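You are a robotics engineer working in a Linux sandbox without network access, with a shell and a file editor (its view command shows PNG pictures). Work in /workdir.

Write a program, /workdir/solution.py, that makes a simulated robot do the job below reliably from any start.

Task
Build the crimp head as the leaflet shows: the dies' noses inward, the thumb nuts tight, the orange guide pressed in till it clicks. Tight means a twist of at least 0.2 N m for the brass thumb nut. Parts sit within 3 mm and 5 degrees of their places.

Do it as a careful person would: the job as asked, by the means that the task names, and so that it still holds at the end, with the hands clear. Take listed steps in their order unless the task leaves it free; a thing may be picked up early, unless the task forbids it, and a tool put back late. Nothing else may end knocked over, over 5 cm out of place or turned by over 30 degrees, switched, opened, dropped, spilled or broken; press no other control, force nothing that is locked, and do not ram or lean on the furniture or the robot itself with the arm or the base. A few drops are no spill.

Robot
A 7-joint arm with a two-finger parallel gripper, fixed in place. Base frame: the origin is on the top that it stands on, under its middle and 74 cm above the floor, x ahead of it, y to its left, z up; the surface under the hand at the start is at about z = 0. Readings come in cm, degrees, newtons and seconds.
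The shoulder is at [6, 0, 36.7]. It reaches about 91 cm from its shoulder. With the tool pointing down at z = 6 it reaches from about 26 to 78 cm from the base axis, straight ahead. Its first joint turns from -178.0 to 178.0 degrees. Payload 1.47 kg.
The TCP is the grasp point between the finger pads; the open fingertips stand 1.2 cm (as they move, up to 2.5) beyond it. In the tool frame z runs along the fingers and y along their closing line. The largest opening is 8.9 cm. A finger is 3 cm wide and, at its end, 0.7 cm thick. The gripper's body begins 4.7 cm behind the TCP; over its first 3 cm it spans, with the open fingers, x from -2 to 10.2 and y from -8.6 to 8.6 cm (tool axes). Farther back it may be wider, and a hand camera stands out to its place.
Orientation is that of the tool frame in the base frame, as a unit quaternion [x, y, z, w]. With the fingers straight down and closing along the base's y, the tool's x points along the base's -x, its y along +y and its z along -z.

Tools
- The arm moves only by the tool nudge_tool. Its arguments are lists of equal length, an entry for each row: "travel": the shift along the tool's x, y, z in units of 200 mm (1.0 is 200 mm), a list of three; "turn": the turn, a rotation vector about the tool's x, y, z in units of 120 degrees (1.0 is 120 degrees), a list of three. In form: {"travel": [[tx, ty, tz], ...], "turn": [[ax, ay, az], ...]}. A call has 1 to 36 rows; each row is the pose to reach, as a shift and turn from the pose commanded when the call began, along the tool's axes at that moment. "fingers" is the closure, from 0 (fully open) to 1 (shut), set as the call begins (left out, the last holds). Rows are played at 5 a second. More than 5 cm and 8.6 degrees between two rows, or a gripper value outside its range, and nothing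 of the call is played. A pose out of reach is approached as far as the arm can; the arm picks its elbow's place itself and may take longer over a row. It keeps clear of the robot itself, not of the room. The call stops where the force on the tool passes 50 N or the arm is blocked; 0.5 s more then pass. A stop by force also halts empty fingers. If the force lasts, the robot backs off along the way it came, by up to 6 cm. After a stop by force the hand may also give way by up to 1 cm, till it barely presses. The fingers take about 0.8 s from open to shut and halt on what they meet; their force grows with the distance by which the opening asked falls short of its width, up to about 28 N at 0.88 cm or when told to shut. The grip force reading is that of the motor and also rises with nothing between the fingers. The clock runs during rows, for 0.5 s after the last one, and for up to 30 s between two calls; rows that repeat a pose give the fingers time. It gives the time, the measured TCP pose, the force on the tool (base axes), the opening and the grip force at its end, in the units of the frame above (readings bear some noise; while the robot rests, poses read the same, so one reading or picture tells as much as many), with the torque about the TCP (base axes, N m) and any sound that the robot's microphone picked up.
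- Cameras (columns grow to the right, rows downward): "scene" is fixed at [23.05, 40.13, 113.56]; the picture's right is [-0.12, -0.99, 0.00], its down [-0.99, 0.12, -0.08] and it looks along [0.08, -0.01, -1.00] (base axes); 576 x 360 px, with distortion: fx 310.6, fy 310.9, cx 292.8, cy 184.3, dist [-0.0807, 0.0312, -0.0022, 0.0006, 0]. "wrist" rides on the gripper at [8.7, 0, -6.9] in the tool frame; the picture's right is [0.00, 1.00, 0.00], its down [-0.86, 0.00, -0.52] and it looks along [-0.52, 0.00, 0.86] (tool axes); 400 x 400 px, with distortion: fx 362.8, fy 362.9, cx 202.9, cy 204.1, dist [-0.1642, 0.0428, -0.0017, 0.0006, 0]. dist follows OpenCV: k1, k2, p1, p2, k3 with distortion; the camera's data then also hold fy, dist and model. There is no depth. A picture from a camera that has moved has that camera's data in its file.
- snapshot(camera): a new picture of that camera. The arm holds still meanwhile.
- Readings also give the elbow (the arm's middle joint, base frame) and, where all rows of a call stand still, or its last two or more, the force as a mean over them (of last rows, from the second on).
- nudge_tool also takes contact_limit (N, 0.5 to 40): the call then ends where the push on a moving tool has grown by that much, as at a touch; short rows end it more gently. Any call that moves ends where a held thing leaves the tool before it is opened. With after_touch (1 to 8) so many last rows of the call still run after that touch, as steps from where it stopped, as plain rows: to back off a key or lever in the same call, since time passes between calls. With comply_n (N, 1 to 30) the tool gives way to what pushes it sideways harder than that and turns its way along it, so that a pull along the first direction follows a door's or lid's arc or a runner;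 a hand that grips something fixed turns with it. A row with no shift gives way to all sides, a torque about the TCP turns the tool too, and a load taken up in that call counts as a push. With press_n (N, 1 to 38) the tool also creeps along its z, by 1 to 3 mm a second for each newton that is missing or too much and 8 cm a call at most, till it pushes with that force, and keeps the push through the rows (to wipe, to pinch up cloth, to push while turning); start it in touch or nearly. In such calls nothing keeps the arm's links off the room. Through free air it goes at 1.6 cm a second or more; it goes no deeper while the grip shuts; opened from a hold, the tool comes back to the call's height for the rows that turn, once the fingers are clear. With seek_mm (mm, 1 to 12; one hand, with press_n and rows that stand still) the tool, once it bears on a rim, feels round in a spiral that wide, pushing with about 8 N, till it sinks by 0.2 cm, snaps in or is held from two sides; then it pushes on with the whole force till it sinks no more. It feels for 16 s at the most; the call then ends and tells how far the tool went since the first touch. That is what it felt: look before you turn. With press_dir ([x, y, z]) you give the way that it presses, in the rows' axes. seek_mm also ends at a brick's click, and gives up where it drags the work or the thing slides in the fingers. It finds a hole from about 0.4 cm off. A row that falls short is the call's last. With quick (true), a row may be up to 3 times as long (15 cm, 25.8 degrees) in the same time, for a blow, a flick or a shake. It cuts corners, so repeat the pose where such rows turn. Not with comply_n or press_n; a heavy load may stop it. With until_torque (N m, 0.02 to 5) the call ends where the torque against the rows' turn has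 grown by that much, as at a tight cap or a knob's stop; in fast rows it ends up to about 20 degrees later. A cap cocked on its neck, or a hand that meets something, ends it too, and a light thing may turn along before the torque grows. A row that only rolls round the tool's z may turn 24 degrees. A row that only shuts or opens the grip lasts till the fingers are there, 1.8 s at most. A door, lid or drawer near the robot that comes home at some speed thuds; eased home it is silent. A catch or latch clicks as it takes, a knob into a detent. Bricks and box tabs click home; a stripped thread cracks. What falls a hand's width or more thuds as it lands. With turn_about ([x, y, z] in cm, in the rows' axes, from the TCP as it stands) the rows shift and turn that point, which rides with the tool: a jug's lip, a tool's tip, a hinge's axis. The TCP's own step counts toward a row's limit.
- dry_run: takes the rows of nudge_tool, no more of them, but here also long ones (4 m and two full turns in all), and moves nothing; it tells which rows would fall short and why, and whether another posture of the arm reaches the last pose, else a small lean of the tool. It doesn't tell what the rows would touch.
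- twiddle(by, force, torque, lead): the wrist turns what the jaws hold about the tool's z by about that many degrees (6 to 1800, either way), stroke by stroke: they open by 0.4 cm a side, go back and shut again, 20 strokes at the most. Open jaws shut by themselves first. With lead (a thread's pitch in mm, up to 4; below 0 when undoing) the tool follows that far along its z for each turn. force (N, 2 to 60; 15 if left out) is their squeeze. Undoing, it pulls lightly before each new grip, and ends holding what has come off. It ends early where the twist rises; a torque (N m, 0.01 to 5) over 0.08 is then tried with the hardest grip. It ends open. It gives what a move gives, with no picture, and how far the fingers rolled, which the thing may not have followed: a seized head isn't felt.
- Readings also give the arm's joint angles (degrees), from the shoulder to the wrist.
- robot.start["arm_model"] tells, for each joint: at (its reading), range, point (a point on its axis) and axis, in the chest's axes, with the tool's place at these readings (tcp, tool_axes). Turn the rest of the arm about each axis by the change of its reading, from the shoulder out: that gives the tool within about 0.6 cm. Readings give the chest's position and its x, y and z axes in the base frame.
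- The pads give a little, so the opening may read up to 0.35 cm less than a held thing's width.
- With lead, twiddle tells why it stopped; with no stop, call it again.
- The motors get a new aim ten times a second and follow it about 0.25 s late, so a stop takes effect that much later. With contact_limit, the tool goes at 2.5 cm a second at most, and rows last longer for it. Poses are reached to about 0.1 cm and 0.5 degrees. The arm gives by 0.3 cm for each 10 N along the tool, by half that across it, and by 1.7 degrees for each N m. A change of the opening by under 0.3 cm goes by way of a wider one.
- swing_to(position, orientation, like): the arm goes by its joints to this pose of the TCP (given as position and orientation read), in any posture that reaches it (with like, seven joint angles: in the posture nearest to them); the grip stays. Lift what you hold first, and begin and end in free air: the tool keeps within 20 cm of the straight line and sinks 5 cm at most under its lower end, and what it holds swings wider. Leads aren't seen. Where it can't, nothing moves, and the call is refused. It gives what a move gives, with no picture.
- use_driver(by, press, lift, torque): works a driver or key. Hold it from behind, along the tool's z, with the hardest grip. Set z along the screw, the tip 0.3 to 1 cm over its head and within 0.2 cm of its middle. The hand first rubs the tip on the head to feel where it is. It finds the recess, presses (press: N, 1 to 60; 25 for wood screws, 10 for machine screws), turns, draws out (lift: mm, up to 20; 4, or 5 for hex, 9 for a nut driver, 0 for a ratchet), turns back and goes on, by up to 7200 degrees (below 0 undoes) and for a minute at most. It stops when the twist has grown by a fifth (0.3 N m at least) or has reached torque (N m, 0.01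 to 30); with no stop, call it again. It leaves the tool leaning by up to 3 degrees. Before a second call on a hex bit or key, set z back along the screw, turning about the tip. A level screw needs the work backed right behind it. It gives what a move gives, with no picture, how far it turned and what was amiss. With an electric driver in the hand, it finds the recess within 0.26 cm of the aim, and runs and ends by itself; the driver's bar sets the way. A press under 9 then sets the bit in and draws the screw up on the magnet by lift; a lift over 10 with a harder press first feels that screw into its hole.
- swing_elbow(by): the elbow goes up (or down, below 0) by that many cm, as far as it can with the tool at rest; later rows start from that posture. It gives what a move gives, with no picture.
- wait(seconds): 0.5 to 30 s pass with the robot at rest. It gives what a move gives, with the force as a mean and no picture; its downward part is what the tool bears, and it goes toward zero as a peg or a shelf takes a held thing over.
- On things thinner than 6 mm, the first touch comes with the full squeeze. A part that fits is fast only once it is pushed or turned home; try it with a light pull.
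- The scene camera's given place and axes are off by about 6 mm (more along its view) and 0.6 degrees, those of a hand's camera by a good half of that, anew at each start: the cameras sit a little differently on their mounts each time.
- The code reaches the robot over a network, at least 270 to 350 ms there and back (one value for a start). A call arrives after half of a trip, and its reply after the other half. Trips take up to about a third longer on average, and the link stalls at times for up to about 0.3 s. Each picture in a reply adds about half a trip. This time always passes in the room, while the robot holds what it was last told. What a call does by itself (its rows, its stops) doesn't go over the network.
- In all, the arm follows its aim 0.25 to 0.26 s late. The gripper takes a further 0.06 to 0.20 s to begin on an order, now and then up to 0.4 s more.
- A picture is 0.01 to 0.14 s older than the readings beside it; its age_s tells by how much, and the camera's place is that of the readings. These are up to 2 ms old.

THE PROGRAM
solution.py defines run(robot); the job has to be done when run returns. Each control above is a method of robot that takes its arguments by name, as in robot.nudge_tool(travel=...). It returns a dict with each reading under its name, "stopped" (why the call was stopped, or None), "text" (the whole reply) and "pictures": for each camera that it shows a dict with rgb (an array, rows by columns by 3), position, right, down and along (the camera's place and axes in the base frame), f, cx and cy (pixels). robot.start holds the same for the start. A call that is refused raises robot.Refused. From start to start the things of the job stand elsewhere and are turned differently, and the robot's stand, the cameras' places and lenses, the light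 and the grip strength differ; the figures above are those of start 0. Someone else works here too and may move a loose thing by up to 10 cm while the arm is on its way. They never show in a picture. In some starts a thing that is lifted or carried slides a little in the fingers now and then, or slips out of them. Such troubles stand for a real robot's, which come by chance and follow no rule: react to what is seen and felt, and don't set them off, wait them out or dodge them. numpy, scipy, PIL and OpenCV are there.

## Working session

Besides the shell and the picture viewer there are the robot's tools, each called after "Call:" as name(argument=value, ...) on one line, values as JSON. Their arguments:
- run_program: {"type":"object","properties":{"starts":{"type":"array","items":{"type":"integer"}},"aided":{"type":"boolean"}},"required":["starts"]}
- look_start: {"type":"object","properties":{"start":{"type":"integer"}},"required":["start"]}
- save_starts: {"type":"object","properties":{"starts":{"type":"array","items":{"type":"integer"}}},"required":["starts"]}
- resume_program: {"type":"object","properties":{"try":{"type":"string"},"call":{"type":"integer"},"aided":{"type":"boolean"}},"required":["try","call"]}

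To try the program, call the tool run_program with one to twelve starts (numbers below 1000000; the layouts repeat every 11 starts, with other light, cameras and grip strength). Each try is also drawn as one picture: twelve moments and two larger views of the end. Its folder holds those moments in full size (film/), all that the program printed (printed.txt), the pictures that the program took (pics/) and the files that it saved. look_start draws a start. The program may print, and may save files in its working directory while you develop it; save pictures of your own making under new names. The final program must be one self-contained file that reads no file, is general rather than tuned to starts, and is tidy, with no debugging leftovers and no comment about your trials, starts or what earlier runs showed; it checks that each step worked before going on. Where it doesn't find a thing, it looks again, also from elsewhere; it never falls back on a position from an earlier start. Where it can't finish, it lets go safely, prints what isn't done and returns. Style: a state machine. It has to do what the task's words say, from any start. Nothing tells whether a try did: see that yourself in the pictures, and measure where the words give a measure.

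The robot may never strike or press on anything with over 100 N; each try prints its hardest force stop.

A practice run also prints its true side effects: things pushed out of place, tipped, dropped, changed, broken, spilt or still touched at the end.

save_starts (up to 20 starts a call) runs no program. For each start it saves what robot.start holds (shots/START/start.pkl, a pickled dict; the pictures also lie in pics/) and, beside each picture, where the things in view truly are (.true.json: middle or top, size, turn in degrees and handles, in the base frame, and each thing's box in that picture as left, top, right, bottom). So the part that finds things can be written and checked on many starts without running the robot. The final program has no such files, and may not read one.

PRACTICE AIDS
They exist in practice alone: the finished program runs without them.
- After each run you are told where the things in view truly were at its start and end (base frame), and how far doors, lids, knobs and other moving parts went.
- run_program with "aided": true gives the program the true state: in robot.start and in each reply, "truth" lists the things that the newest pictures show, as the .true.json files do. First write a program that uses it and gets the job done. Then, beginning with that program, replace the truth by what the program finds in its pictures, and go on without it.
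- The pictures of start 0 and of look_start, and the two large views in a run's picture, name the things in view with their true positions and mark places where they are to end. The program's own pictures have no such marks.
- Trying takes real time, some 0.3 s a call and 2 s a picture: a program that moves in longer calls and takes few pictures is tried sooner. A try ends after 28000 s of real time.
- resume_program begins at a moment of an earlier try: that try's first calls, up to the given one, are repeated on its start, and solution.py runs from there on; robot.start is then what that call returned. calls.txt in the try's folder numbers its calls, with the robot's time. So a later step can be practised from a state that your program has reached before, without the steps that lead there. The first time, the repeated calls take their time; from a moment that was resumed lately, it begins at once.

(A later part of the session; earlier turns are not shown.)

```bash
cd /workdir; ls; ls runs | tail -20; wc -l src/*.py
```

```text
dev
pics
runs
shots
solution.py
src
start0
view
007_start41
007_start47
008_start11
009_start22
010_start22
011_start22
012_start11
012_start22
013_start22
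014_start100
014_start101
014_start102
014_start103
014_start104
014_start105
014_start106
014_start107
014_start108
014_start109
014_start11
  282 src/a_base.py
  285 src/b_picture.py
  223 src/c_parts.py
  214 src/d_arm.py
   38 src/e_bench.py
  252 src/f_plan.py
  382 src/g_job.py
 1676 total
```

```bash
cd /workdir; cat src/g_job.py
```

```text
# ---------------------------------------------------------------------------------- the job

TIGHT, THREAD_PITCH = 0.35, 1.0         # N m, mm
# Views of the housing: the tool's yaw against the outward direction, the distance and the pitch.
CLOSE_VIEWS = [(180, 21, 83), (90, 19, 59), (-80, 21, 48), (-150, 30, 66)]
# Views of the bench: the target's reach and its azimuth against the housing's, the distance and the pitch.
WIDE_VIEWS = [(24, -24, 48, 65), (46, -22, 45, 85), (68, -14, 44, 90), (68, 14, 44, 90), (46, 22, 45, 85),
              (24, 24, 48, 65), (38, 0, 46, 72)]
OTHER_VIEWS = [(25, -45, 44, 70), (42, -8, 36, 95), (58, -8, 36, 80), (76, 0, 38, 80), (58, 12, 36, 80),
               (42, 12, 36, 95), (48, 42, 40, 80), (30, 55, 42, 75), (30, 95, 42, 75), (20, 0, 40, 55)]


class State(Enum):
    FIND_HOUSING = auto()
    CALIBRATE = auto()
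    SURVEY = auto()
    CHOOSE = auto()
    APPROACH = auto()
    GRASP = auto()
    BRING = auto()
    INSERT = auto()
    START_THREAD = auto()
    TIGHTEN = auto()
    CLICK_IN = auto()
    VERIFY = auto()
    BACK_OUT = auto()
    SET_DOWN = auto()
    LOOK_AGAIN = auto()
    SEARCH = auto()
    RECOVER = auto()
    INSPECT = auto()
    GIVE_UP = auto()
    DONE = auto()


class Job:
    """The state machine. Each state is the method of its name, which returns the next state."""
    PATIENCE = 12           # how often a state may come round before one more part is in its seat

    def __init__(self, robot):
        self.robot, self.arm = robot, Arm(robot)
        self.housing = self.bench = self.world = self.planner = None
        self.pick = self.grip = self.home = self.place = None
        self.visits = Counter()

    def run(self):
        state = State.FIND_HOUSING
        while state is not State.DONE:
            self.visits[state] += 1
            if self.visits[state] > self.PATIENCE:
                state = State.GIVE_UP
            note('STATE', state.name)
            try:
                state = getattr(self, state.name.lower())()
            except (Blocked, Dropped) as trouble:
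                note('TROUBLE', repr(trouble))
                state = State.RECOVER

    @property
    def kind(self):
        return self.pick.part.kind

    @property
    def outward(self):
        return bearing(self.housing[:3, 3] - ARM_AXIS)

    @property
    def shortfall(self):
        """How far the held part still is above its home."""
        return (self.arm.pose @ self.grip)[2, 3] - self.pick.seat.pose[2, 3]

    # ---- getting to know the bench

    def find_housing(self):
        scene = Picture(self.robot.start['pictures']['scene'])
        housing, match = spot_housing(scene, (35, 10), 50, 0.3)
        guess = housing[:3, 3] - ARM_AXIS if match > 0.7 else 38 * spoke(bearing_of_bench(scene))
        self.arm.move(raised(self.arm.pose, max(0, 36 - self.arm.pose[2, 3])))
        for offset in (0, 30, -30, 60, -60):
            target = ARM_AXIS + carry(turn(Z, offset), guess)
            for picture in self.take([aimed_at(target, 46, bearing(guess) + offset + 180, 72)]):
                housing, match = spot_housing(picture, target, 25, 0.2)
                note('housing', match, housing[:3, 3])
                if match > 0.6:
                    self.housing, picture.grey = housing, white_balance([picture], housing)
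                    self.bench = Bench([picture], housing, [(HOUSING, housing)])
                    return State.CALIBRATE
        return State.GIVE_UP

    def calibrate(self):
        deck, again = self.housing[:3, 3] + DECK * Z, 12 * (self.visits[State.CALIBRATE] - 1) % 36
        sides = [[aimed_at(deck, distance, self.outward + side * (yaw + again), pitch) for yaw, distance, pitch in CLOSE_VIEWS]
                 for side in (1, -1)]
        note('sides', [np.round([self.bench.danger(view) for view in views], 2) for views in sides])
        pictures = self.take(min(sides, key=lambda views: sum(map(self.bench.danger, views))))
        if len(pictures) < 3:
            return State.CALIBRATE
        self.arm.bias += self.arm.pose[:3, 3] - pictures[-1].tool[:3, 3]
        housing, _ = spot_housing(pictures[0], deck, 3, 0.1, on_green=False)
        housing, mount_error, share = calibrate(pictures, housing)
        note('CAL', housing[:3, 3], share, self.arm.bias)
        self.arm.rise()
        if share < 0.75:
            return State.FIND_HOUSING
        self.housing = orient_housing(pictures, housing)
        self.arm.mount_error, self.arm.grey = mount_error, white_balance(pictures, self.housing)
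        self.world = World(self.housing)
        return State.SURVEY

    def survey(self):
        pictures = self.take_wide(WIDE_VIEWS)
        self.world.update(pictures, ARM_AXIS, 100, any_rest=False)
        self.bench = Bench(pictures, self.housing, self.world.head() + [part.body for part in self.world.loose])
        self.planner = Planner(self.arm.kinematics, self.world, self.bench)
        return State.CHOOSE

    def take(self, views):
        """Pictures from those of the views that are in reach."""
        pictures = []
        for view in views:
            if self.arm.kinematics.posture(view) is not None:
                self.arm.swing(view)
                pictures.append(self.arm.look())
        return pictures

    def take_wide(self, views):
        self.arm.rise()
        self.arm.open_to(OPEN)
        return self.take([aimed_at(ARM_AXIS + reach * spoke(self.outward + aside), distance, self.outward + aside + 180, pitch)
                          for reach, aside, distance, pitch in views])

    def take_close(self, target, distance, count):
        """Pictures of the target from several sides."""
        pictures = []
        self.arm.rise()
        self.arm.open_to(OPEN)
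        for view in self.planner.views(target, distance, count):
            self.go_to(view)
            pictures.append(self.arm.look())
        return pictures

    def go_to(self, tool, height=Arm.OVERHEAD):
        self.arm.travel(tool, self.bench.danger(tool) > 0.2, height)

    # ---- fetching a part

    def choose(self):
        seats = self.world.open_seats
        if not seats:
            return State.INSPECT
        parts = sorted((part for part in self.world.loose if part.kind is seats[0].kind), key=lambda part: -part.match)
        self.pick = self.planner.pick(parts[:len(seats)]) or self.planner.pick(parts[len(seats):])
        return State.APPROACH if self.pick else State.SEARCH

    def approach(self):
        """Goes to just over the part, and plans anew from how it is seen to lie there."""
        pick, self.place = self.pick, self.pick.part.middle
        note('pick', pick)
        self.world.loose.remove(pick.part)
        self.planner.failed.append(pick.tool)
        self.go_to(pick.hover)
        self.planner.failed.pop()
        self.arm.open_to(max(pick.opening, 5))
        self.world.update([self.arm.look()], self.place, 5)
        parts = [part for part in self.world.loose if part.kind is pick.part.kind and part.near(self.place, 2)]
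        self.pick = self.planner.pick(parts, near=pick.tool)
        note('pick', self.pick)
        if not self.pick:
            return State.LOOK_AGAIN
        return State.GRASP if self.arm.is_at(self.pick.hover, 2.5, 20) else State.APPROACH

    def grasp(self):
        pick, arm = self.pick, self.arm
        arm.open_to(pick.opening)
        if arm.feel_to(pick.hover, backed(pick.tool, HOVER), pick.tool):
            arm.settle(pick.tool, 0.08)
            if arm.close_on(pick.width) and self.measure_grip():
                self.world.loose.remove(pick.part)
                return State.BRING if pick.seat else State.SET_DOWN
        self.planner.failed.append(pick.tool)
        self.let_go(pick.opening)
        return State.LOOK_AGAIN

    def measure_grip(self):
        """Sees where the part, still on the bench, has come to lie between the pads. Tells whether it is there."""
        picture = self.arm.look()
        pose = picture.tool @ self.pick.grip
        pose = raised(pose, self.kind.foot(self.pick.part.pose) - self.kind.foot(pose))
        pose, share = refine([picture], self.kind, pose, [0.4, 0.1, 0, 0, 0, 5 * (self.kind is COVER)],
                             reach=0.3, axes=turn(Z, heading(picture.tool)))
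        self.grip = inverse(picture.tool) @ pose
        note('grip', share, self.grip[:3, 3] - self.pick.grip[:3, 3], self.arm.width)
        return share > 0.35

    def has_slid(self):
        """Looks at the held part; where it has moved between the pads, takes that as its grip."""
        picture = self.arm.look()
        expected = picture.tool @ self.grip
        _, stay = refine([picture], self.kind, expected, np.zeros(6))
        pose, share = refine([picture], self.kind, expected, [0.6, 0, 0.6, 0, 12, 0], reach=0.4, axes=picture.tool)
        note('slid', stay, share, (inverse(picture.tool) @ pose)[:3, 3] - self.grip[:3, 3], angle_between(pose, expected))
        if share < stay + 0.15:
            return stay < 0.3
        self.grip = inverse(picture.tool) @ pose
        return True

    def bring(self):
        seat = self.pick.seat
        self.home = self.planner.home(seat, self.grip)
        if self.home is None:
            return State.SET_DOWN
        self.arm.move(*self.planner.route(self.kind, self.grip, self.arm.pose, raised(self.home, seat.rim + 0.8)))
        return State.SET_DOWN if self.has_slid() else State.INSERT

    def set_down(self):
        """Stands the held part on a free spot of the bench, to take it anew from there."""
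        arm, pick = self.arm, self.pick
        tool = self.planner.parking(self.kind, self.grip, pick.end_lean, pick.opening, arm.pose[:3, 3] * [1, 1, 0])
        if tool is None:
            return State.GIVE_UP
        note('park', tool[:3, 3])
        if abs(tilt(tool) - tilt(arm.pose)) + abs(pick.end_lean - pick.lean) > 20:
            self.go_to(raised(tool, LIFT), height=20)
        else:
            arm.move(*self.planner.route(self.kind, self.grip, arm.pose, tool))
        self.has_slid()
        tool = raised(tool, self.world.level - self.kind.foot(tool @ self.grip))
        if arm.feel_to(raised(tool, 0.6)):
            arm.feel_to(raised(tool, -0.8), limit=3, step=0.15)
        pose = arm.pose @ self.grip
        note('down', self.kind.foot(pose) - self.world.level)
        if self.kind.foot(pose) > self.world.level + 0.9 and self.visits[State.SET_DOWN] % 3:
            self.planner.failed.append(tool)
            return State.SET_DOWN
        self.place = carry(pose, self.kind.middle)
        self.let_go(pick.opening)
        if tilt(pose) > 5:
            return State.LOOK_AGAIN
        self.world.loose.append(Part(self.kind, self.kind.resting(turn(Z, heading(pose)), np.r_[self.place[:2], self.world.level]), 1))
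        return State.CHOOSE

    def let_go(self, opening):
        self.arm.open_to(opening)
        self.arm.move(backed(self.arm.pose, HOVER), hover_over(self.arm.pose), step=1.5)

    # ---- fitting it

    def insert(self):
        arm, seat = self.arm, self.pick.seat
        over = raised(self.home, seat.rim + 0.25)
        if arm.feel_to(over, step=0.4):
            arm.settle(over, 0.03)
        note('over', self.shortfall, (inverse(self.home) @ arm.pose)[:3, 3])
        arm.press(5, comply_n=2)
        note('pressed', self.shortfall, (inverse(self.home) @ arm.pose)[:3, 3], angle_between(self.home, arm.pose))
        if self.shortfall > seat.rim - 0.2:
            arm.press(8, seek_mm=2.5)
            note('sought', self.shortfall, (inverse(self.home) @ arm.pose)[:3, 3])
        if self.shortfall > seat.rim - 0.2:
            return State.BACK_OUT
        if self.kind is NUT:
            return State.START_THREAD
        if self.kind is GUIDE:
            return State.CLICK_IN
        if self.shortfall > 0.12:
            arm.press(9, comply_n=2)
            note('pressed more', self.shortfall, (inverse(self.home) @ arm.pose)[:3, 3])
        return State.VERIFY if self.shortfall < (0.7 if self.kind is COVER else 0.3) else State.BACK_OUT

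    def back_out(self):
        self.arm.move(raised(self.arm.pose, self.pick.seat.rim + 0.8 - self.shortfall), step=0.5)
        return State.BRING if self.visits[State.BACK_OUT] % 2 else State.SET_DOWN

    def start_thread(self):
        """Gives the nut half a turn, and tries with a light pull whether it has caught."""
        arm = self.arm
        arm.play([arm.pose @ turn(Z, angle) for angle in range(15, 181, 15)], press_n=6, comply_n=2)
        note('turned', self.shortfall, (inverse(self.home) @ arm.pose)[:3, 3])
        arm.play([raised(arm.pose, 0.5)] * 4)
        note('pulled', self.shortfall, arm.reading['wrist_force'], arm.reading.get('mean force'))
        return State.TIGHTEN if arm.reading['wrist_force'][2] < -2.5 else State.BACK_OUT

    def tighten(self):
        """Runs the nut down, until the twist has twice risen to the torque asked for."""
        arm, seat = self.arm, self.pick.seat
        height, stops, slips = max(self.shortfall, 0.5), 0, 0
        arm.open_to(NUT.width + 0.9)
        while stops < 2 and slips < 6:
            tips = carry(seat.pose, NUT.hold) + (max(height, 0) + 0.2) * Z
            tool = backed(shift(tips) @ pointing_down(bearing(tips - ARM_AXIS) + 260), fingertip(NUT.width))
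            arm.move(tool)
            arm.settle(tool, 0.06)
            seated = stops or slips
            arm.call(self.robot.twiddle, by=120 if seated else 1800, lead=0 if seated else THREAD_PITCH, torque=TIGHT)
            height -= arm.reading['fingers rolled'] / 3600 * THREAD_PITCH
            why = arm.reading['stopped'] or ''
            note('twiddled', self.shortfall, height, arm.reading.get('fingers rolled'), arm.reading.get('strokes'), why)
            if 'nothing' in why:
                self.place = seat.pose[:3, 3]
                self.let_go(arm.width)
                return State.LOOK_AGAIN
            stops += 'torque asked for' in why
            slips += 'slip' in why or not why and height < -0.15
        return State.VERIFY

    def click_in(self):
        for force in (10, 15, 20):
            if self.arm.has_heard('snap'):
                break
            self.arm.press(force, rows=8)
            note('clicking', force, self.shortfall)
        return State.VERIFY if self.arm.has_heard('snap') else State.BACK_OUT

    def verify(self):
        arm, seat = self.arm, self.pick.seat
        arm.open_to(max(arm.width, self.kind.width + 0.45))
        arm.move(raised(arm.pose, HOVER), step=1.2)
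        arm.open_to(6.5)
        seat.filled = self.sits(seat, [arm.look()])
        self.place = seat.pose[:3, 3]
        if not seat.filled:
            seat.filled = self.sits(seat, self.take_close(self.place, 20, 2))
        if not seat.filled:
            return State.LOOK_AGAIN
        self.visits.clear()
        self.planner.failed.clear()
        return State.CHOOSE

    def sits(self, seat, pictures):
        """Whether the pictures show the part home in its seat."""
        pose, share = refine(pictures, seat.kind, seat.pose, [0, 0, 0.5, 0, 0, 0], self.world.head(but=seat), reach=0.2)
        note('sits', seat.kind.name, share, pose[2, 3] - seat.pose[2, 3])
        return share > 0.35 and abs(pose[2, 3] - seat.pose[2, 3]) < 0.2

    # ---- troubles

    def look_again(self):
        """Looks from several sides round the place where a part was missed or lost."""
        target = np.r_[self.place[:2], self.world.level]
        self.world.update(self.take_close(target, 30, 3), target, 14)
        return State.CHOOSE

    def search(self):
        if self.visits[State.SEARCH] > 3:
            return State.GIVE_UP
        self.world.update(self.take_wide(WIDE_VIEWS if self.visits[State.SEARCH] % 2 else OTHER_VIEWS), ARM_AXIS, 100)
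        return State.CHOOSE

    def recover(self):
        """After a drop or an unforeseen stop: gets the hand clear, then looks at what has happened."""
        self.place = carry(self.arm.pose, fingertip(self.arm.width) * Z)
        self.arm.feel_to(raised(self.arm.pose, 3), limit=15)
        if self.planner is None:
            return State.FIND_HOUSING
        return State.SET_DOWN if self.arm.holding else State.LOOK_AGAIN

    # ---- the end

    def inspect(self):
        pictures = self.take_close(self.housing[:3, 3] + STUD_TOP * Z, 22, 2)
        self.arm.rise()
        for seat in self.world.seats:
            if seat.kind in (COVER, NUT, GUIDE) and not self.sits(seat, pictures):
                print(f'The {seat.kind.name} does not look right in its seat.')
        print('The crimp head is built.')
        return State.DONE

    def give_up(self):
        try:
            if self.arm.holding:
                self.arm.feel_to(raised(self.arm.pose, self.world.level - self.kind.foot(self.arm.pose @ self.grip)), step=0.25)
                self.let_go(self.pick.opening)
            self.arm.rise()
        except (Blocked, Dropped):
            print('The hand could not be taken clear.')
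        missing = Counter(seat.kind.name for seat in self.world.seats if not seat.filled) if self.world else {}
        print('Not done:', ', '.join(f'{count} x {name}' for name, count in missing.items()) or 'the housing was not found')
        return State.DONE


def run(robot):
    Job(robot).run()
```

```bash
cd /workdir; cat src/f_plan.py src/e_bench.py
```

```text
@dataclass(eq=False)
class Seat:
    """A part's place in the head. rim is how far above its home a part on its way down first touches."""
    kind: Kind
    pose: np.ndarray
    rim: float
    filled: bool = False


class World:
    """The housing with its seats in the leaflet's order, and the loose parts as they were last seen."""

    def __init__(self, housing):
        self.housing, self.level = housing, housing[2, 3]
        self.loose = []
        pocket, deck = DECK - POCKET_FLOOR, SHOULDER + COVER_TOP
        self.seats = [Seat(BUSH, housing @ shift(0, 0, POCKET_FLOOR), pocket),
                      *(Seat(DIE, housing @ turn(Z, angle) @ shift(2.95, 0, POCKET_FLOOR), pocket)
                        for angle in SLOT_ANGLES),
                      Seat(COVER, housing @ turn(Z, 60) @ shift(0, 0, SHOULDER), STUD_TOP - SHOULDER),
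                      *(Seat(NUT, housing @ shift(stud + deck * Z), STUD_TOP - deck) for stud in STUDS),
                      Seat(GUIDE, housing @ shift(0, 0, SHOULDER + BOSS_TOP - SPIGOT), SPIGOT)]

    @property
    def open_seats(self):
        """The empty seats of the step that is next."""
        empty = [seat for seat in self.seats if not seat.filled]
        return [seat for seat in empty if seat.kind is empty[0].kind]

    def head(self, but=None):
        return [(HOUSING, self.housing)] + [(seat.kind.solids, seat.pose) for seat in self.seats
                                            if seat.filled and seat is not but]

    def bodies(self, but=None):
        return self.head() + [(STAND, np.eye(4))] + [part.body for part in self.loose if part is not but]

    def update(self, pictures, centre, reach, any_rest=True):
        """Replaces what is known of the parts near the centre by what the pictures show."""
        centre = np.r_[centre[:2], self.level]
        found = read_bench(pictures, centre, reach, self.head(), any_rest)

        def outdated(part):
            return (any(part.near(other.middle, 1.7) for other in found)
                    or part.near(centre, reach) and any(support(picture, part, self.head())[1] > 0.9
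                                                        for picture in pictures))
        self.loose = found + [part for part in self.loose if not outdated(part)]


# ---------------------------------------------------------------------------------- planning

LIFT, HOVER, SPARE_OPENING = 4.2, 3.5, 1.4


@dataclass(eq=False)
class Pick:
    """A way to take a part: to its seat, or to a better place on the bench, where the tool then has end_lean."""
    part: Part
    yaw: float
    lean: float
    tips: np.ndarray
    width: float
    end_lean: float
    cost: float = 0.0
    seat: Seat = None

    @cached_property
    def tool(self):
        return backed(shift(self.tips) @ pointing_down(self.yaw, self.lean), fingertip(self.width))

    @property
    def grip(self):
        """The part's pose in the tool frame."""
        return inverse(self.tool) @ self.part.pose

    @property
    def opening(self):
        return self.width + SPARE_OPENING

    @property
    def hover(self):
        return hover_over(self.tool)


def hover_over(tool):
    """The tool drawn back, with its fingers clear of whatever may stand on the bench."""
    return raised(backed(tool, HOVER), HOVER * (1 + tool[2, 2]) + HALF_FINGER * abs(tool[2, 0]))


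def pinches(part):
    """The tool's yaws at which the pads can lie on the part, each with the width and the point between them."""
    kind, (along, across, up) = part.kind, part.pose[:3, :3].T
    if kind is DIE:
        ways = [(across, kind.width, kind.waist), (along, 3.6, (-0.6, 0, 1.9))]
    elif abs(up[2]) < 0.98:
        ways = [(np.cross(up, Z), kind.width, kind.waist)]
    else:
        ways = [(spoke(bearing(part.middle - ARM_AXIS) + angle), kind.width, kind.waist) for angle in range(0, 180, 15)]
    return [(bearing(closing) + side, width, carry(part.pose, waist))
            for closing, width, waist in ways if abs(closing[2]) < 0.2 for side in (-90, 90)]


def seat_picks(part):
    """The picks with which the part can go straight to its seat."""
    kind = part.kind
    return [Pick(part, yaw, lean, carry(part.pose, kind.hold) + HALF_FINGER * abs(np.sin(np.radians(lean))) * Z,
                 width, lean, abs(lean) / 15)
            for yaw, width, _ in pinches(part) if part.upright and width == kind.width
            for lean in (range(-25, 26, 5) if kind is COVER else [0])]


def bench_picks(part):
    """The picks that bring the part within easy reach and, where it lies, turn it toward upright."""
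    kind, turning = part.kind, min(tilt(part.pose), 90)
    picks = []
    for yaw, width, waist in pinches(part) if kind is not COVER else []:
        for change in (0,) if part.upright else (-turning, turning, 0):
            after = kind.resting(pointing_down(yaw, change) @ inverse(pointing_down(yaw)) @ part.pose, np.zeros(3))
            if tilt(after) > tilt(part.pose) - abs(change) + 8:
                continue
            heights = [waist[2] - kind.foot(part.pose) - 0.15, carry(after @ inverse(part.pose), waist)[2] + 0.15]
            for lean in range(-70, 36, 5):
                if -70 <= lean + change <= 35 and (change or abs(lean) <= 35):
                    aside, depth, bite = pad_place(heights, [lean, lean + change])
                    tips = waist + carry(pointing_down(yaw, lean), (-aside, 0, depth))
                    cost = 2 + 5 * (0.8 - bite) + abs(lean) / 40 + tilt(after) / 15 + (width != kind.width) / 2
                    if bite > 0.15:
                        picks.append(Pick(part, yaw, lean, tips, width, lean + change, cost))
    return picks


def pad_place(heights, leans):
    """Where on the pads a point of the part can lie, at these heights and leans, with the fingers off the bench.

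    Gives its offset across the pad, its depth behind the tip, and its distance from the pad's nearest edge.
    """
    asides = np.array([0, -0.2, 0.2, -0.4, 0.4, -0.6, 0.6, -0.8, 0.8, -1.0, 1.0])
    depths = np.min([(height - HALF_FINGER * abs(np.sin(lean)) + asides * np.sin(lean)) / np.cos(lean)
                     for height, lean in zip(heights, np.radians(leans))], axis=0).clip(None, 0.8)
    bites = np.minimum(depths, HALF_FINGER - abs(asides))
    best = bites.argmax()
    return asides[best], depths[best], bites[best]


class Planner:
    """Chooses tool poses and ways that are in reach and keep clear of things."""

    def __init__(self, kinematics, world, bench):
        self.kinematics, self.world, self.bench = kinematics, world, bench
        self.failed = []

    def reaches(self, *tools):
        return all(self.kinematics.posture(tool) is not None for tool in tools)

    def awkwardness(self, tool):
        sideways = tool[:3, 2] @ spoke(bearing(tool[:3, 3] - ARM_AXIS) + 90)
        return (9 * self.bench.danger(tool) + (wrist_roll(tool) / 180) ** 2 + 4 * sideways ** 2
                + ramp(wrist_reach(tool), 28, 12) ** 2)

    def strain(self, tool, opening, bodies):
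        """The cost of having the hand there; infinite if it would touch."""
        shapes, points = hand(round(opening, 1))
        room = clearance(shapes, points, tool, bodies)
        points = carry(tool, points)
        low = points[points[:, 2] < self.world.level + Bench.LOW_THINGS]
        if room < 0.15 or points[:, 2].min() < self.world.level - 0.25:
            return np.inf
        return (self.awkwardness(tool) + 4 * max(0, 1 - room) ** 2
                + 8 * self.bench.at(self.bench.cluttered, low).sum() / (len(low) + 10))

    def pick(self, parts, near=None):
        """The best pick of any of the parts, or None; with near, rather one like that tool pose."""
        best = None
        for source in (seat_picks, bench_picks):
            picks = [pick for part in parts for pick in source(part)]
            for pick in picks:
                pick.cost += 8 * max(0, 0.68 - pick.part.match)
                pick.cost += sum(2 for tool in self.failed if gap(tool, pick.tool) < 3 and angle_between(tool, pick.tool) < 25)
                pick.cost += 0 if near is None else min(angle_between(near, pick.tool) / 20, 1)
            for pick in sorted(picks, key=lambda pick: pick.cost):
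                bound = best.cost if best else np.inf
                if pick.cost < bound:
                    pick.cost += self.strain(pick.tool, pick.opening, self.world.bodies(but=pick.part))
                if pick.cost < bound and self.reaches(pick.tool, pick.hover, raised(pick.tool, LIFT + 0.5)):
                    if source is seat_picks:
                        pick.seat = self.seat_for(pick.grip)
                    if source is bench_picks or pick.seat:
                        best = pick
        return best

    def seat_for(self, grip):
        """The open seat that the part in this grip should go to: first those that only one grip can fill."""
        outward = spoke(bearing(self.world.housing[:3, 3] - ARM_AXIS))
        homes = [(seat, self.home(seat, grip)) for seat in self.world.open_seats]
        homes = [(self.awkwardness(home) - abs(seat.pose[:3, 0] @ outward), seat) for seat, home in homes if home is not None]
        return min(homes, key=lambda option: option[0])[1] if homes else None

    def home(self, seat, grip):
        """The tool's pose when the part in this grip is home in the seat, or None."""
        homes = [seat.pose @ turn(Z, angle) @ inverse(grip) for angle in range(0, 360, seat.kind.symmetry or 15)]
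        if seat.kind is NUT:
            homes = [min(homes, key=lambda home: abs(wrist_roll(home) + 90))]
        return next((home for home in sorted(homes, key=self.awkwardness)
                     if abs(wrist_roll(home)) < 155 and self.reaches(home)), None)

    def parking(self, kind, grip, lean, opening, origin):
        """The tool's pose that sets the held part down on a free spot not far from its origin, or None."""
        spots = self.bench.ground[::4, ::4][self.bench.room[::4, ::4] > 2]
        bodies = self.world.bodies()
        free = np.min([solid.distance(carry(inverse(place), spots) * [1, 1, 0] + solid.low * Z)
                       for solids, place in bodies for solid in solids], axis=0)
        free = np.minimum(free, self.bench.at(self.bench.room, spots)) - kind.radius
        costs = (4 * ramp(free, 4.5, 0) ** 2 + np.linalg.norm(spots - origin, axis=1) / 40
                 + np.maximum(0, abs(reach_of(spots) - 46) - 17) * (0.05 if kind is COVER else 1)
                 + 2 * sum((np.linalg.norm(spots[:, :2] - tool[:2, 3], axis=1) < 4 for tool in self.failed), 0))
        best, least = None, np.inf
        for index in [index for index in np.argsort(costs) if free[index] > 0][:80]:
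            for roll in (0, 30, -30, 60, -60, 90, -90):
                attitude = pointing_down(bearing(spots[index] - ARM_AXIS) + 180 - roll, lean)
                tool = kind.resting(attitude @ grip, spots[index]) @ inverse(grip)
                if costs[index] + (roll / 180) ** 2 < least:
                    cost = costs[index] + self.strain(tool, opening, bodies)
                    if cost < least and self.reaches(tool, hover_over(tool)):
                        best, least = tool, cost
        return best

    def route(self, kind, grip, start, goal):
        """Tool poses that lift the held part, and carry it just over all things to above the goal."""
        shapes, points = hand(round(kind.width, 1))
        bodies = self.world.bodies()
        start, goal = (raised(tool, max(0, self.world.level + LIFT - kind.foot(tool @ grip))) for tool in (start, goal))
        poses = [start] + line(start, goal, 2.0)

        def rise_needed(tool):
            return next((rise for rise in np.arange(0, 12, 0.75)
                         if clearance(kind.solids, kind.corners, raised(tool, rise) @ grip, bodies) > 0.7
                         and clearance(shapes, points, raised(tool, rise), bodies) > 0.7), 0)
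        heights = ndimage.maximum_filter1d([tool[2, 3] + rise_needed(tool) for tool in poses], 3)
        return [raised(tool, height - tool[2, 3]) for tool, height in zip(poses, heights)]

    def views(self, target, distance, count):
        """Tool poses from which the wrist camera sees the target from different sides."""
        outward = bearing(target - ARM_AXIS) + 180
        options = [aimed_at(target, distance, outward + roll, pitch)
                   for roll in range(-150, 151, 30) for pitch in (55, 70, 85, 100)]
        bodies, chosen = self.world.bodies(), []
        for view in sorted(options, key=lambda view: self.strain(view, OPEN, bodies) + 2 * (1 + view[2, 2])):
            if (len(chosen) < count and all(abs(wrap(heading(view) - heading(other))) > 80 for other in chosen)
                    and self.strain(view, OPEN, bodies) < 6 and self.reaches(view)):
                chosen.append(view)
        return chosen


# ---------------------------------------------------------------------------------- the bench

class Bench:
    """A map of where the bench is bare, and of where something tall may stand on it or beside it."""
    REACH, STEP, LOW_THINGS = 105, 0.5, 1.8

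    def __init__(self, pictures, housing, bodies):
        self.level = housing[2, 3]
        self.ground = level_grid(ARM_AXIS, self.REACH, self.STEP, self.level)
        green, showy = np.zeros(self.ground.shape[:2]), np.full(self.ground.shape[:2], np.nan)
        for picture in pictures:
            colours, unseen = picture.colours, np.where(picture.fingers, np.nan, 0)
            covered = np.any([picture.cover_of(solids, pose, grow=4) for solids, pose in bodies], axis=0)
            usual = np.average(picture.light, weights=colours['bench'] + 1e-6)
            striking = np.maximum(ramp(picture.light / usual, 0.75, 1.0), colours['blue'])
            green = np.fmax(green, picture.sample(np.maximum(colours['bench'], covered) + unseen, self.ground, np.nan))
            showy = np.fmin(showy, picture.sample(cv2.dilate(striking, disc(6)) + unseen, self.ground, np.nan))
        patches, _ = ndimage.label(cv2.morphologyEx(np.uint8(green > 0.5), cv2.MORPH_OPEN, disc(2)))
        bare = patches == self.at(patches, housing[:3, 3])
        patches, _ = ndimage.label(~bare)
        areas = np.bincount(patches.ravel())[patches] * self.STEP ** 2
        bare |= areas < 4
        beyond = ~bare & (areas > 350)
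        self.room = ndimage.distance_transform_edt(bare) * self.STEP
        self.cluttered = np.float32(~bare)
        self.hazard = cv2.GaussianBlur(np.float32(beyond * (0.08 + np.nan_to_num(showy, nan=0.5))), (0, 0), 3)

    def at(self, layer, points):
        cells = np.rint((points[..., :2] - self.ground[0, 0, :2]) / self.STEP).astype(int).clip(0, len(layer) - 1)
        return layer[cells[..., 1], cells[..., 0]]

    def danger(self, tool):
        """How likely the hand is to meet something tall there, from 0 to 1."""
        points = carry(tool, hand(3.0)[1])
        hazards = np.r_[self.at(self.hazard, points[points[:, 2] < Arm.OVERHEAD]), 0]
        return (hazards.max() + 2 * hazards.mean()) / 3
```

```bash
cd /workdir; cat src/d_arm.py src/c_parts.py
```

```text
# ---------------------------------------------------------------------------------- the arm

class Kinematics:
    """The arm's model, to choose postures with the elbow up and away from the walls."""

    def __init__(self, start):
        model, chest = start['arm_model'], np.array(start['chest position'])
        self.axes = np.array(model['axis']) / np.linalg.norm(model['axis'], axis=1)[:, None]
        self.points = np.array(model['point']) + chest
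        self.rest = np.array(model['at'])
        self.tool = frame(np.array(model['tcp']) + chest, np.array(model['tool_axes']).T)

    def forward(self, joints):
        pose, points, axes = np.eye(4), [], []
        for axis, point, angle in zip(self.axes, self.points, joints - self.rest):
            axes.append(pose[:3, :3] @ axis)
            points.append(carry(pose, point))
            step = turn(axis, angle)
            step[:3, 3] = point - step[:3, :3] @ point
            pose = pose @ step
        return pose @ self.tool, np.array(points), np.array(axes)

    def posture(self, goal):
        """Joint angles for this tool pose in an easy posture, or None."""
        azimuth = bearing(goal[:3, 3] - ARM_AXIS)
        for roll in (0, 45, -45):
            joints = np.array([azimuth, 15, 0, 130, roll, 35, wrist_roll(goal)])
            for step in range(45):
                pose, points, axes = self.forward(joints)
                error = np.r_[goal[:3, 3] - pose[:3, 3], 20 * np.radians(rotation_vector(goal @ inverse(pose)))]
                if np.linalg.norm(error) < 0.02:
                    break
                slopes = np.vstack([np.cross(axes, pose[:3, 3] - points).T, 20 * axes.T])
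                stiffness = np.array([0.05, 0.05, 2.0, 1e4 if joints[3] >= 179 and step > 8 else 0.05, 0.1, 0.05, 0.05])
                pull = np.radians(joints) * [0, 0, 1.0 if step < 10 else 0, 0, 0, 0, 0]
                change = np.degrees(np.linalg.solve(slopes.T @ slopes + np.diag(stiffness), slopes.T @ error - pull))
                joints += change * min(1, 20 / max(abs(change).max(), 1e-9))
                joints[3] = np.clip(joints[3], 36, 179)
            else:
                if joints[3] < 90:
                    return None
                continue
            if joints[1] > -30 and abs(joints[2]) < 30 and abs(joints[4]) < 100 and abs(joints[6]) < 163:
                return joints
        return None


def wrist_roll(pose):
    """About the last joint's angle at this tool pose: 0 with the camera facing away from the robot."""
    return wrap(bearing(pose[:3, 3] - ARM_AXIS) - heading(pose) - 180)


def aimed_at(target, distance, yaw, pitch):
    """The tool pose at which the wrist camera sees the target from that far, pitch degrees below the level."""
    attitude = pointing_down(yaw, 58.9 - pitch)
    camera = attitude @ CAMERA_MOUNT
    return shift(target - distance * camera[:3, 2] - camera[:3, 3]) @ attitude


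def reach_of(point):
    return np.linalg.norm((point - ARM_AXIS)[..., :2], axis=-1)


def wrist_reach(tool):
    return reach_of(backed(tool, 23)[:3, 3])


def line(start, goal, step):
    """Poses on the way to the goal: straight, but clear of the robot, and turning as the last joint allows."""
    swing = wrap(bearing(goal[:3, 3] - ARM_AXIS) - bearing(start[:3, 3] - ARM_AXIS))
    spin = swing + wrist_roll(start) - wrist_roll(goal)
    if abs(wrap(spin)) < 12:
        spin = wrap(spin)
    rest = rotation_vector(inverse(turn(Z, spin) @ start) @ goal)
    way = goal[:3, 3] - start[:3, 3]
    count = int(np.ceil(max(np.linalg.norm(way) / step, (abs(spin) + np.linalg.norm(rest)) / 7.5, 1)))
    attitude, nearest = frame(np.zeros(3), start[:3, :3]), min(reach_of(start[:3, 3]), reach_of(goal[:3, 3]))
    poses = []
    for share in np.arange(1, count + 1) / count:
        point = start[:3, 3] + share * way
        point += max(0, nearest - reach_of(point)) * spoke(bearing(point - ARM_AXIS))
        poses.append(shift(point) @ turn(Z, share * spin) @ attitude @ twist(np.r_[0, 0, 0, share * rest]))
    return poses


class Blocked(Exception):
    """The tool did not get where it was sent."""


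class Dropped(Exception):
    """The held part has left the fingers."""


class Arm:
    """Moves the tool in the base frame and keeps the newest readings."""
    OVERHEAD = 28

    def __init__(self, robot):
        self.robot = robot
        self.kinematics = Kinematics(robot.start)
        self.reading = robot.start
        self.bias = np.zeros(3)
        self.mount_error = np.eye(4)
        self.grey = (0, 0)
        self.holding = False
        self.sounds = ''

    @property
    def pose(self):
        return frame(np.array(self.reading['position']) - self.bias,
                     Rotation.from_quat(self.reading['orientation']).as_matrix())

    @property
    def width(self):
        return self.reading['width']

    def has_heard(self, sound):
        """Whether that sound has come since the fingers last shut."""
        return sound in self.sounds

    def look(self):
        data = self.robot.snapshot(camera='wrist')['pictures']['wrist']
        return Picture(data, self.width, self.mount_error, self.grey)

    def call(self, control, **arguments):
        """Tells whether the call ran to its end."""
        try:
            self.reading = control(**arguments)
        except self.robot.Refused as refusal:
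            raise Blocked(refusal)
        self.sounds += str(self.reading.get('heard', ''))
        if self.holding and (self.width < 0.6 or 'left the tool' in (self.reading['stopped'] or '')):
            self.holding = False
            raise Dropped
        return not self.reading['stopped']

    def play(self, poses, **options):
        """Plays these poses as rows. Tells whether nothing stopped the tool."""
        for first in range(0, len(poses), 36):
            steps = [inverse(self.pose) @ pose for pose in poses[first:first + 36]]
            if not self.call(self.robot.nudge_tool, travel=[(step[:3, 3] / 20).tolist() for step in steps],
                             turn=[(rotation_vector(step) / 120).tolist() for step in steps], **options):
                return False
        return True

    def way_through(self, goals, step):
        return [pose for start, goal in zip([self.pose, *goals], goals) for pose in line(start, goal, step)]

    def is_at(self, goal, distance, angle):
        return np.linalg.norm(self.pose[:3, 3] - goal[:3, 3]) < distance and angle_between(self.pose, goal) < angle

    def move(self, *goals, step=3.5):
        """Goes through the goals in free air."""
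        if not self.play(self.way_through(goals, step)):
            raise Blocked(self.reading['stopped'])
        if not self.is_at(goals[-1], 0.7, 3):
            if not self.play(self.way_through(goals[-1:], step)) or not self.is_at(goals[-1], 1.5, 6):
                raise Blocked('the tool fell short')

    def settle(self, goal, tolerance):
        """Corrects what the readings show is missing to the goal."""
        for _ in range(4):
            if not self.is_at(goal, tolerance, 8 * tolerance):
                self.move(goal, goal)

    def feel_to(self, *goals, limit=4.0, step=0.5):
        """Goes through the goals until the tool touches something. Tells whether it arrived untouched."""
        return self.play(self.way_through(goals, step), contact_limit=limit)

    def press(self, force, rows=12, **options):
        """Pushes straight down with this force."""
        self.play([self.pose] * rows, press_n=force, press_dir=(-self.pose[2, :3]).tolist(), **options)

    def swing(self, goal):
        """Goes by the joints to the goal, in the easy posture."""
        joints = self.kinematics.posture(goal)
        if joints is None or not self.call(self.robot.swing_to, position=(goal[:3, 3] + self.bias).tolist(),
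                                           orientation=Rotation.from_matrix(goal[:3, :3]).as_quat().tolist(),
                                           like=joints.tolist()):
            raise Blocked('no way by the joints')

    def overhead(self, pose, height=OVERHEAD):
        """The pose raised to that height, and brought toward the middle of the arm's reach as far as that needs."""
        high = raised(pose, max(0, height - pose[2, 3]))
        inward = np.sign(45 - wrist_reach(pose)) * spoke(bearing(pose[:3, 3] - ARM_AXIS))
        options = (shift(distance * inward) @ high for distance in range(0, 25, 3))
        return next((option for option in options if self.kinematics.posture(option) is not None), high)

    def rise(self, height=OVERHEAD):
        if self.pose[2, 3] < height - 1:
            self.move(self.overhead(self.pose, height))

    def travel(self, goal, careful=False, height=OVERHEAD):
        """Goes up, over and down to the goal; if careful, it feels its way down."""
        self.rise(height)
        self.swing(self.overhead(goal, height))
        if careful and not self.feel_to(goal, limit=6, step=1):
            raise Blocked('something is in the way')
        if not self.is_at(goal, 0.7, 3):
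            self.move(goal)

    def open_to(self, width):
        self.holding = False
        if abs(self.width - width) > 0.25:
            self.play([self.pose], fingers=float(np.clip(1 - width / OPEN, 0, 1)))

    def close_on(self, width):
        """Shuts the fingers. Tells whether they hold a thing of that width."""
        self.play([self.pose], fingers=1.0)
        self.sounds = ''
        self.holding = abs(self.width - width) < 0.3
        return self.holding


# ---------------------------------------------------------------------------------- finding parts

@dataclass(eq=False)
class Part:
    kind: Kind
    pose: np.ndarray
    match: float = 0.0

    @property
    def middle(self):
        return carry(self.pose, self.kind.middle)

    @property
    def body(self):
        return self.kind.solids, self.pose

    @property
    def upright(self):
        return tilt(self.pose) < 5

    def near(self, point, distance):
        return np.linalg.norm((self.middle - point)[:2]) < distance


class Stencil:
    """Compares a kind's silhouette with the patch of a picture round a point."""

    def __init__(self, picture, kind, point, slack, ignored):
        self.picture, self.kind, self.point = picture, kind, point
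        scale = picture.scale_at(point)
        self.zoom = min(1.0, 22 / (kind.radius * scale))
        self.border = max(2, round(0.3 * min(kind.radius, 3) * scale * self.zoom))
        self.half = int(1.3 * kind.radius * scale * self.zoom) + self.border
        self.slack = int(slack * scale * self.zoom) + 1
        self.pixel = picture.project(point)
        reach = self.half + self.slack
        warp = np.c_[self.zoom * np.eye(2), reach - self.zoom * self.pixel]
        layers = np.dstack([2 * picture.colours[kind.colour] - 1, 2 * picture.colours['bright'] - 1, np.ones(picture.size)])
        patch = cv2.warpAffine(np.float32(layers * ~ignored[..., None]), warp, (2 * reach + 1,) * 2)
        self.patch, self.seen = np.ascontiguousarray(patch[..., :2]), patch[..., 2]

    def template(self, pose):
        labels = np.zeros((2 * self.half + 1,) * 2, np.uint8)
        shapes = [(carry(pose, solid.corners), 2 if solid is NOSE else 1) for solid in self.kind.solids]
        for corners, label in sorted(shapes, key=lambda shape: -np.linalg.norm(shape[0].mean(0) - self.picture.eye)):
            pixels = (self.picture.project(corners) - self.pixel) * self.zoom + self.half
            cv2.fillConvexPoly(labels, cv2.convexHull(np.int32(16 * pixels)), label, shift=4)
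        inside = cv2.erode(labels, disc(1)) / 2.0 > 0
        inside = (inside + np.float32(labels > 0)) / 2
        around = (cv2.dilate(labels, disc(self.border)) > 0) - inside
        nose, body = inside * (labels == 2), inside * (labels == 1)
        tone = 0.3 * (nose / (nose.sum() + 4) - body / body.sum()) if self.kind is DIE else 0 * inside
        return np.float32(np.dstack([inside / inside.sum() - around / around.sum(), tone]))

    def match(self, attitude):
        """The best match (up to 1) in this attitude, the ray to the part's middle, and the share that was in sight."""
        template = self.template(shift(self.point) @ attitude @ shift(-self.kind.middle))
        weights = abs(template).sum(2)
        scores = cv2.matchTemplate(self.patch, template, cv2.TM_CCORR)
        row, column = np.unravel_index(scores.argmax(), scores.shape)
        seen = (self.seen[row:row + len(weights), column:column + len(weights)] * weights).sum()
        ray = self.picture.ray(self.pixel + (np.array([column, row]) - self.slack) / self.zoom)
        return scores.max() / max(seen, 0.6 * weights.sum()), ray, seen / weights.sum()


def attitudes(kind, rest):
    """The kind's attitudes in this rest, in steps of the turn about the vertical."""
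    round_about = kind is not DIE and abs(rest[2, 2]) > 0.99
    return [turn(Z, angle) @ rest for angle in ([0] if round_about else np.arange(0, 360, 10))]


def blobs(picture, kind, centre, reach, ignored):
    """Points near the centre, at the height of a part on its level, where a patch of the kind's colour stands out."""
    size = 0.4 * kind.radius
    step = size / 3
    ground = level_grid(centre, reach + 3 * size, step, centre[2] + kind.middle[2])
    layer = picture.sample(picture.colours[kind.colour] * ~ignored, ground)
    response = cv2.GaussianBlur(layer, (0, 0), 3) - cv2.GaussianBlur(layer, (0, 0), 8)
    peaks = (response == cv2.dilate(response, disc(5))) & (response > 0.25)
    return [point for point in ground[peaks] if np.linalg.norm((point - centre)[:2]) < reach]


def on_bench(picture, part):
    """The share of the part's surroundings that is green bench."""
    ring = cv2.dilate(np.uint8(picture.cover_of(*part.body)), disc(2)) > 0
    wide = cv2.dilate(np.uint8(ring), disc(int(1.2 * picture.scale_at(part.middle)))) > 0
    ring = wide & ~ring & ~picture.fingers
    return picture.colours['bench' if part.kind is DIE else 'greenish'][ring].mean() if ring.any() else 0


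def hidden_by(picture, known):
    return np.any([picture.fingers] + [picture.cover_of(solids, pose, grow=1) for solids, pose in known], axis=0)


def find_parts(picture, kind, centre, reach, known, rest):
    """What looks like this kind in this rest, near the centre and on its level, apart from the known bodies."""
    ignored = hidden_by(picture, known)
    parts = []
    for point in blobs(picture, kind, centre, reach, ignored):
        stencil = Stencil(picture, kind, point, 0.6 * kind.radius, ignored)
        (match, ray, seen), attitude = max(((stencil.match(attitude), attitude) for attitude in attitudes(kind, rest)),
                                           key=lambda trial: trial[0][0])
        if match > 0.5 and seen > 0.6:
            height = carry(kind.resting(attitude, centre), kind.middle)[2]
            place = picture.eye + ray * (height - picture.eye[2]) / ray[2]
            parts.append(Part(kind, kind.resting(attitude, (*place[:2], centre[2])), match))
    return parts


def support(picture, part, known=()):
    """How well the picture shows the part's silhouette at its pose, and the share of it that is in sight."""
    if not picture.within(picture.project(part.middle)):
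        return 0.0, 0.0
    stencil = Stencil(picture, part.kind, part.middle, 0.2, hidden_by(picture, known))
    match, _, seen = stencil.match(frame(np.zeros(3), part.pose[:3, :3]))
    return match, seen


def settle_on_level(pictures, part, known=(), reach=0.3):
    """The part with its place and turn on its level fitted to the edges, and the share of its edges that fit."""
    kind, pose = part.kind, part.pose
    spreads = [0.5, 0.5, 0, 0, 0, 12 if kind.symmetry or 10 < tilt(pose) < 170 else 0]
    if kind is COVER:
        def darkness(angle):
            holes = carry(pose @ turn(Z, angle), COVER_HOLES + COVER_TOP * Z)
            return sum(picture.sample(picture.light - local_mean(picture.light, picture.colours['blue']), holes).sum()
                       for picture in pictures)
        pose = refine(pictures, kind, pose, [0.5, 0.5, 0, 0, 0, 0], known, reach)[0]
        pose = pose @ turn(Z, min(np.arange(-60, 60, 2), key=darkness))
    pose, share = refine(pictures, kind, pose, spreads, known, reach)
    return Part(kind, pose, part.match), share


def judge(pictures, part, known):
    """The part fitted to all the pictures that show it, with a match that counts silhouettes and edges."""
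    views = [(picture, *support(picture, part, known)) for picture in pictures]
    views = sorted((view for view in views if view[2] > 0.7), key=lambda view: -view[1])[:3]
    if not views or views[0][1] < 0.5 or max(on_bench(picture, part) for picture, _, _ in views) < 0.45:
        return Part(part.kind, part.pose, 0.0)
    part, share = settle_on_level([picture for picture, match, _ in views if match > 0.6 * views[0][1]], part, known)
    trials = [support(picture, part, known) for picture, _, _ in views]
    matches = [match * (0.4 + 0.6 * seen) for match, seen in trials]
    part.match = 0.25 * max(matches) + 0.25 * np.mean(matches) + 0.5 * share
    return part


def best_apart(parts):
    """Of fits that overlap, only the best; in doubt, the upright one."""
    kept = []
    for part in sorted(parts, key=lambda part: -part.match - 0.04 * part.upright):
        if all(np.linalg.norm(part.middle - other.middle) > 1.7 for other in kept):
            kept.append(part)
    return kept


def read_bench(pictures, centre, reach, known, any_rest):
    """The loose parts that these pictures show near the centre, resting on its level, the surest first."""
    fields = [(picture, picture.on_level(picture.centre, centre[2]), 0.85 * (picture.eye[2] - centre[2]))
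              for picture in pictures]
    fields = [field if field[2] < 0.6 * reach else (field[0], centre, reach) for field in fields]
    parts = []
    for kind in KINDS:
        for rest in kind.rests if any_rest else [UPRIGHT]:
            sightings = [part for picture, middle, radius in fields
                         for part in find_parts(picture, kind, middle, radius, known, rest)]
            parts += [judge(pictures, part, known) for part in best_apart(sightings)]
    return [part for part in best_apart(parts) if part.match > 0.55]


def visible_edges(picture, kind, pose, known):
    """The part's edge points that the picture can show, and their tangents, in the part's frame."""
    eye = carry(inverse(pose), picture.eye)
    spacing = 3 / picture.scale_at(pose[:3, 3])
    edges = [solid.edges(eye, spacing) for solid in kind.solids]
    edges += [circle(radius, centre, spacing / 2) for radius, centre in kind.rings]
    points, tangents = (np.vstack(arrays) for arrays in zip(*edges))
    hidden = np.any([solid.hides(points, eye, -0.02) for solid in kind.solids], axis=0)
    for solids, place in [(finger_shapes(picture.width), picture.tool), *known]:
        local = carry(inverse(place) @ pose, points)
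        for solid in solids:
            hidden |= solid.hides(local, carry(inverse(place), picture.eye), 0.05)
    hidden |= ~picture.within(picture.project(carry(pose, points)), 4)
    return points[~hidden], tangents[~hidden]


def refine(pictures, kind, pose, spreads, known=(), reach=0.25, axes=np.eye(4)):
    """Fits the part's edges to the pictures'. spreads says how far it may shift along and turn about the axes.

    Gives the pose, and the share of its edges that the pictures show there.
    """
    pivot = frame(carry(pose, kind.middle), axes[:3, :3])
    free = np.nonzero(spreads)[0]
    start = inverse(pivot) @ pose

    def place(values):
        return pivot @ twist(values @ np.eye(6)[free]) @ start

    def misses(values):
        moved = place(values)
        return np.concatenate([((picture.project(carry(moved, points)) - pixels) * normals).sum(1)
                               for picture, (points, pixels, normals) in zip(pictures, found)])

    values = np.zeros(len(free))
    for share in (1, 1, 0.6, 0.4, 0):
        pose, found, count = place(values), [], 0
        for picture in pictures:
            points, tangents = visible_edges(picture, kind, pose, known)
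            span = max(2, share * reach * picture.scale_at(pose[:3, 3]))
            if len(points):
                pixels, normals, strengths = find_edges(picture, picture.logs, carry(pose, points),
                                                        tangents @ pose[:3, :3].T, span)
                clear = strengths > 0.1
                found.append((points[clear], pixels[clear], normals[clear]))
            else:
                found.append((points, points[:, :2], points[:, :2]))
            count += len(points)
        if sum(len(points) for points, _, _ in found) < 12:
            return pose, 0.0
        if len(free):
            values = solve(misses, values, np.array(spreads)[free] / 3, max(0.7, span / 4))
    return place(values), np.exp(-np.square(misses(values))).sum() / count
```

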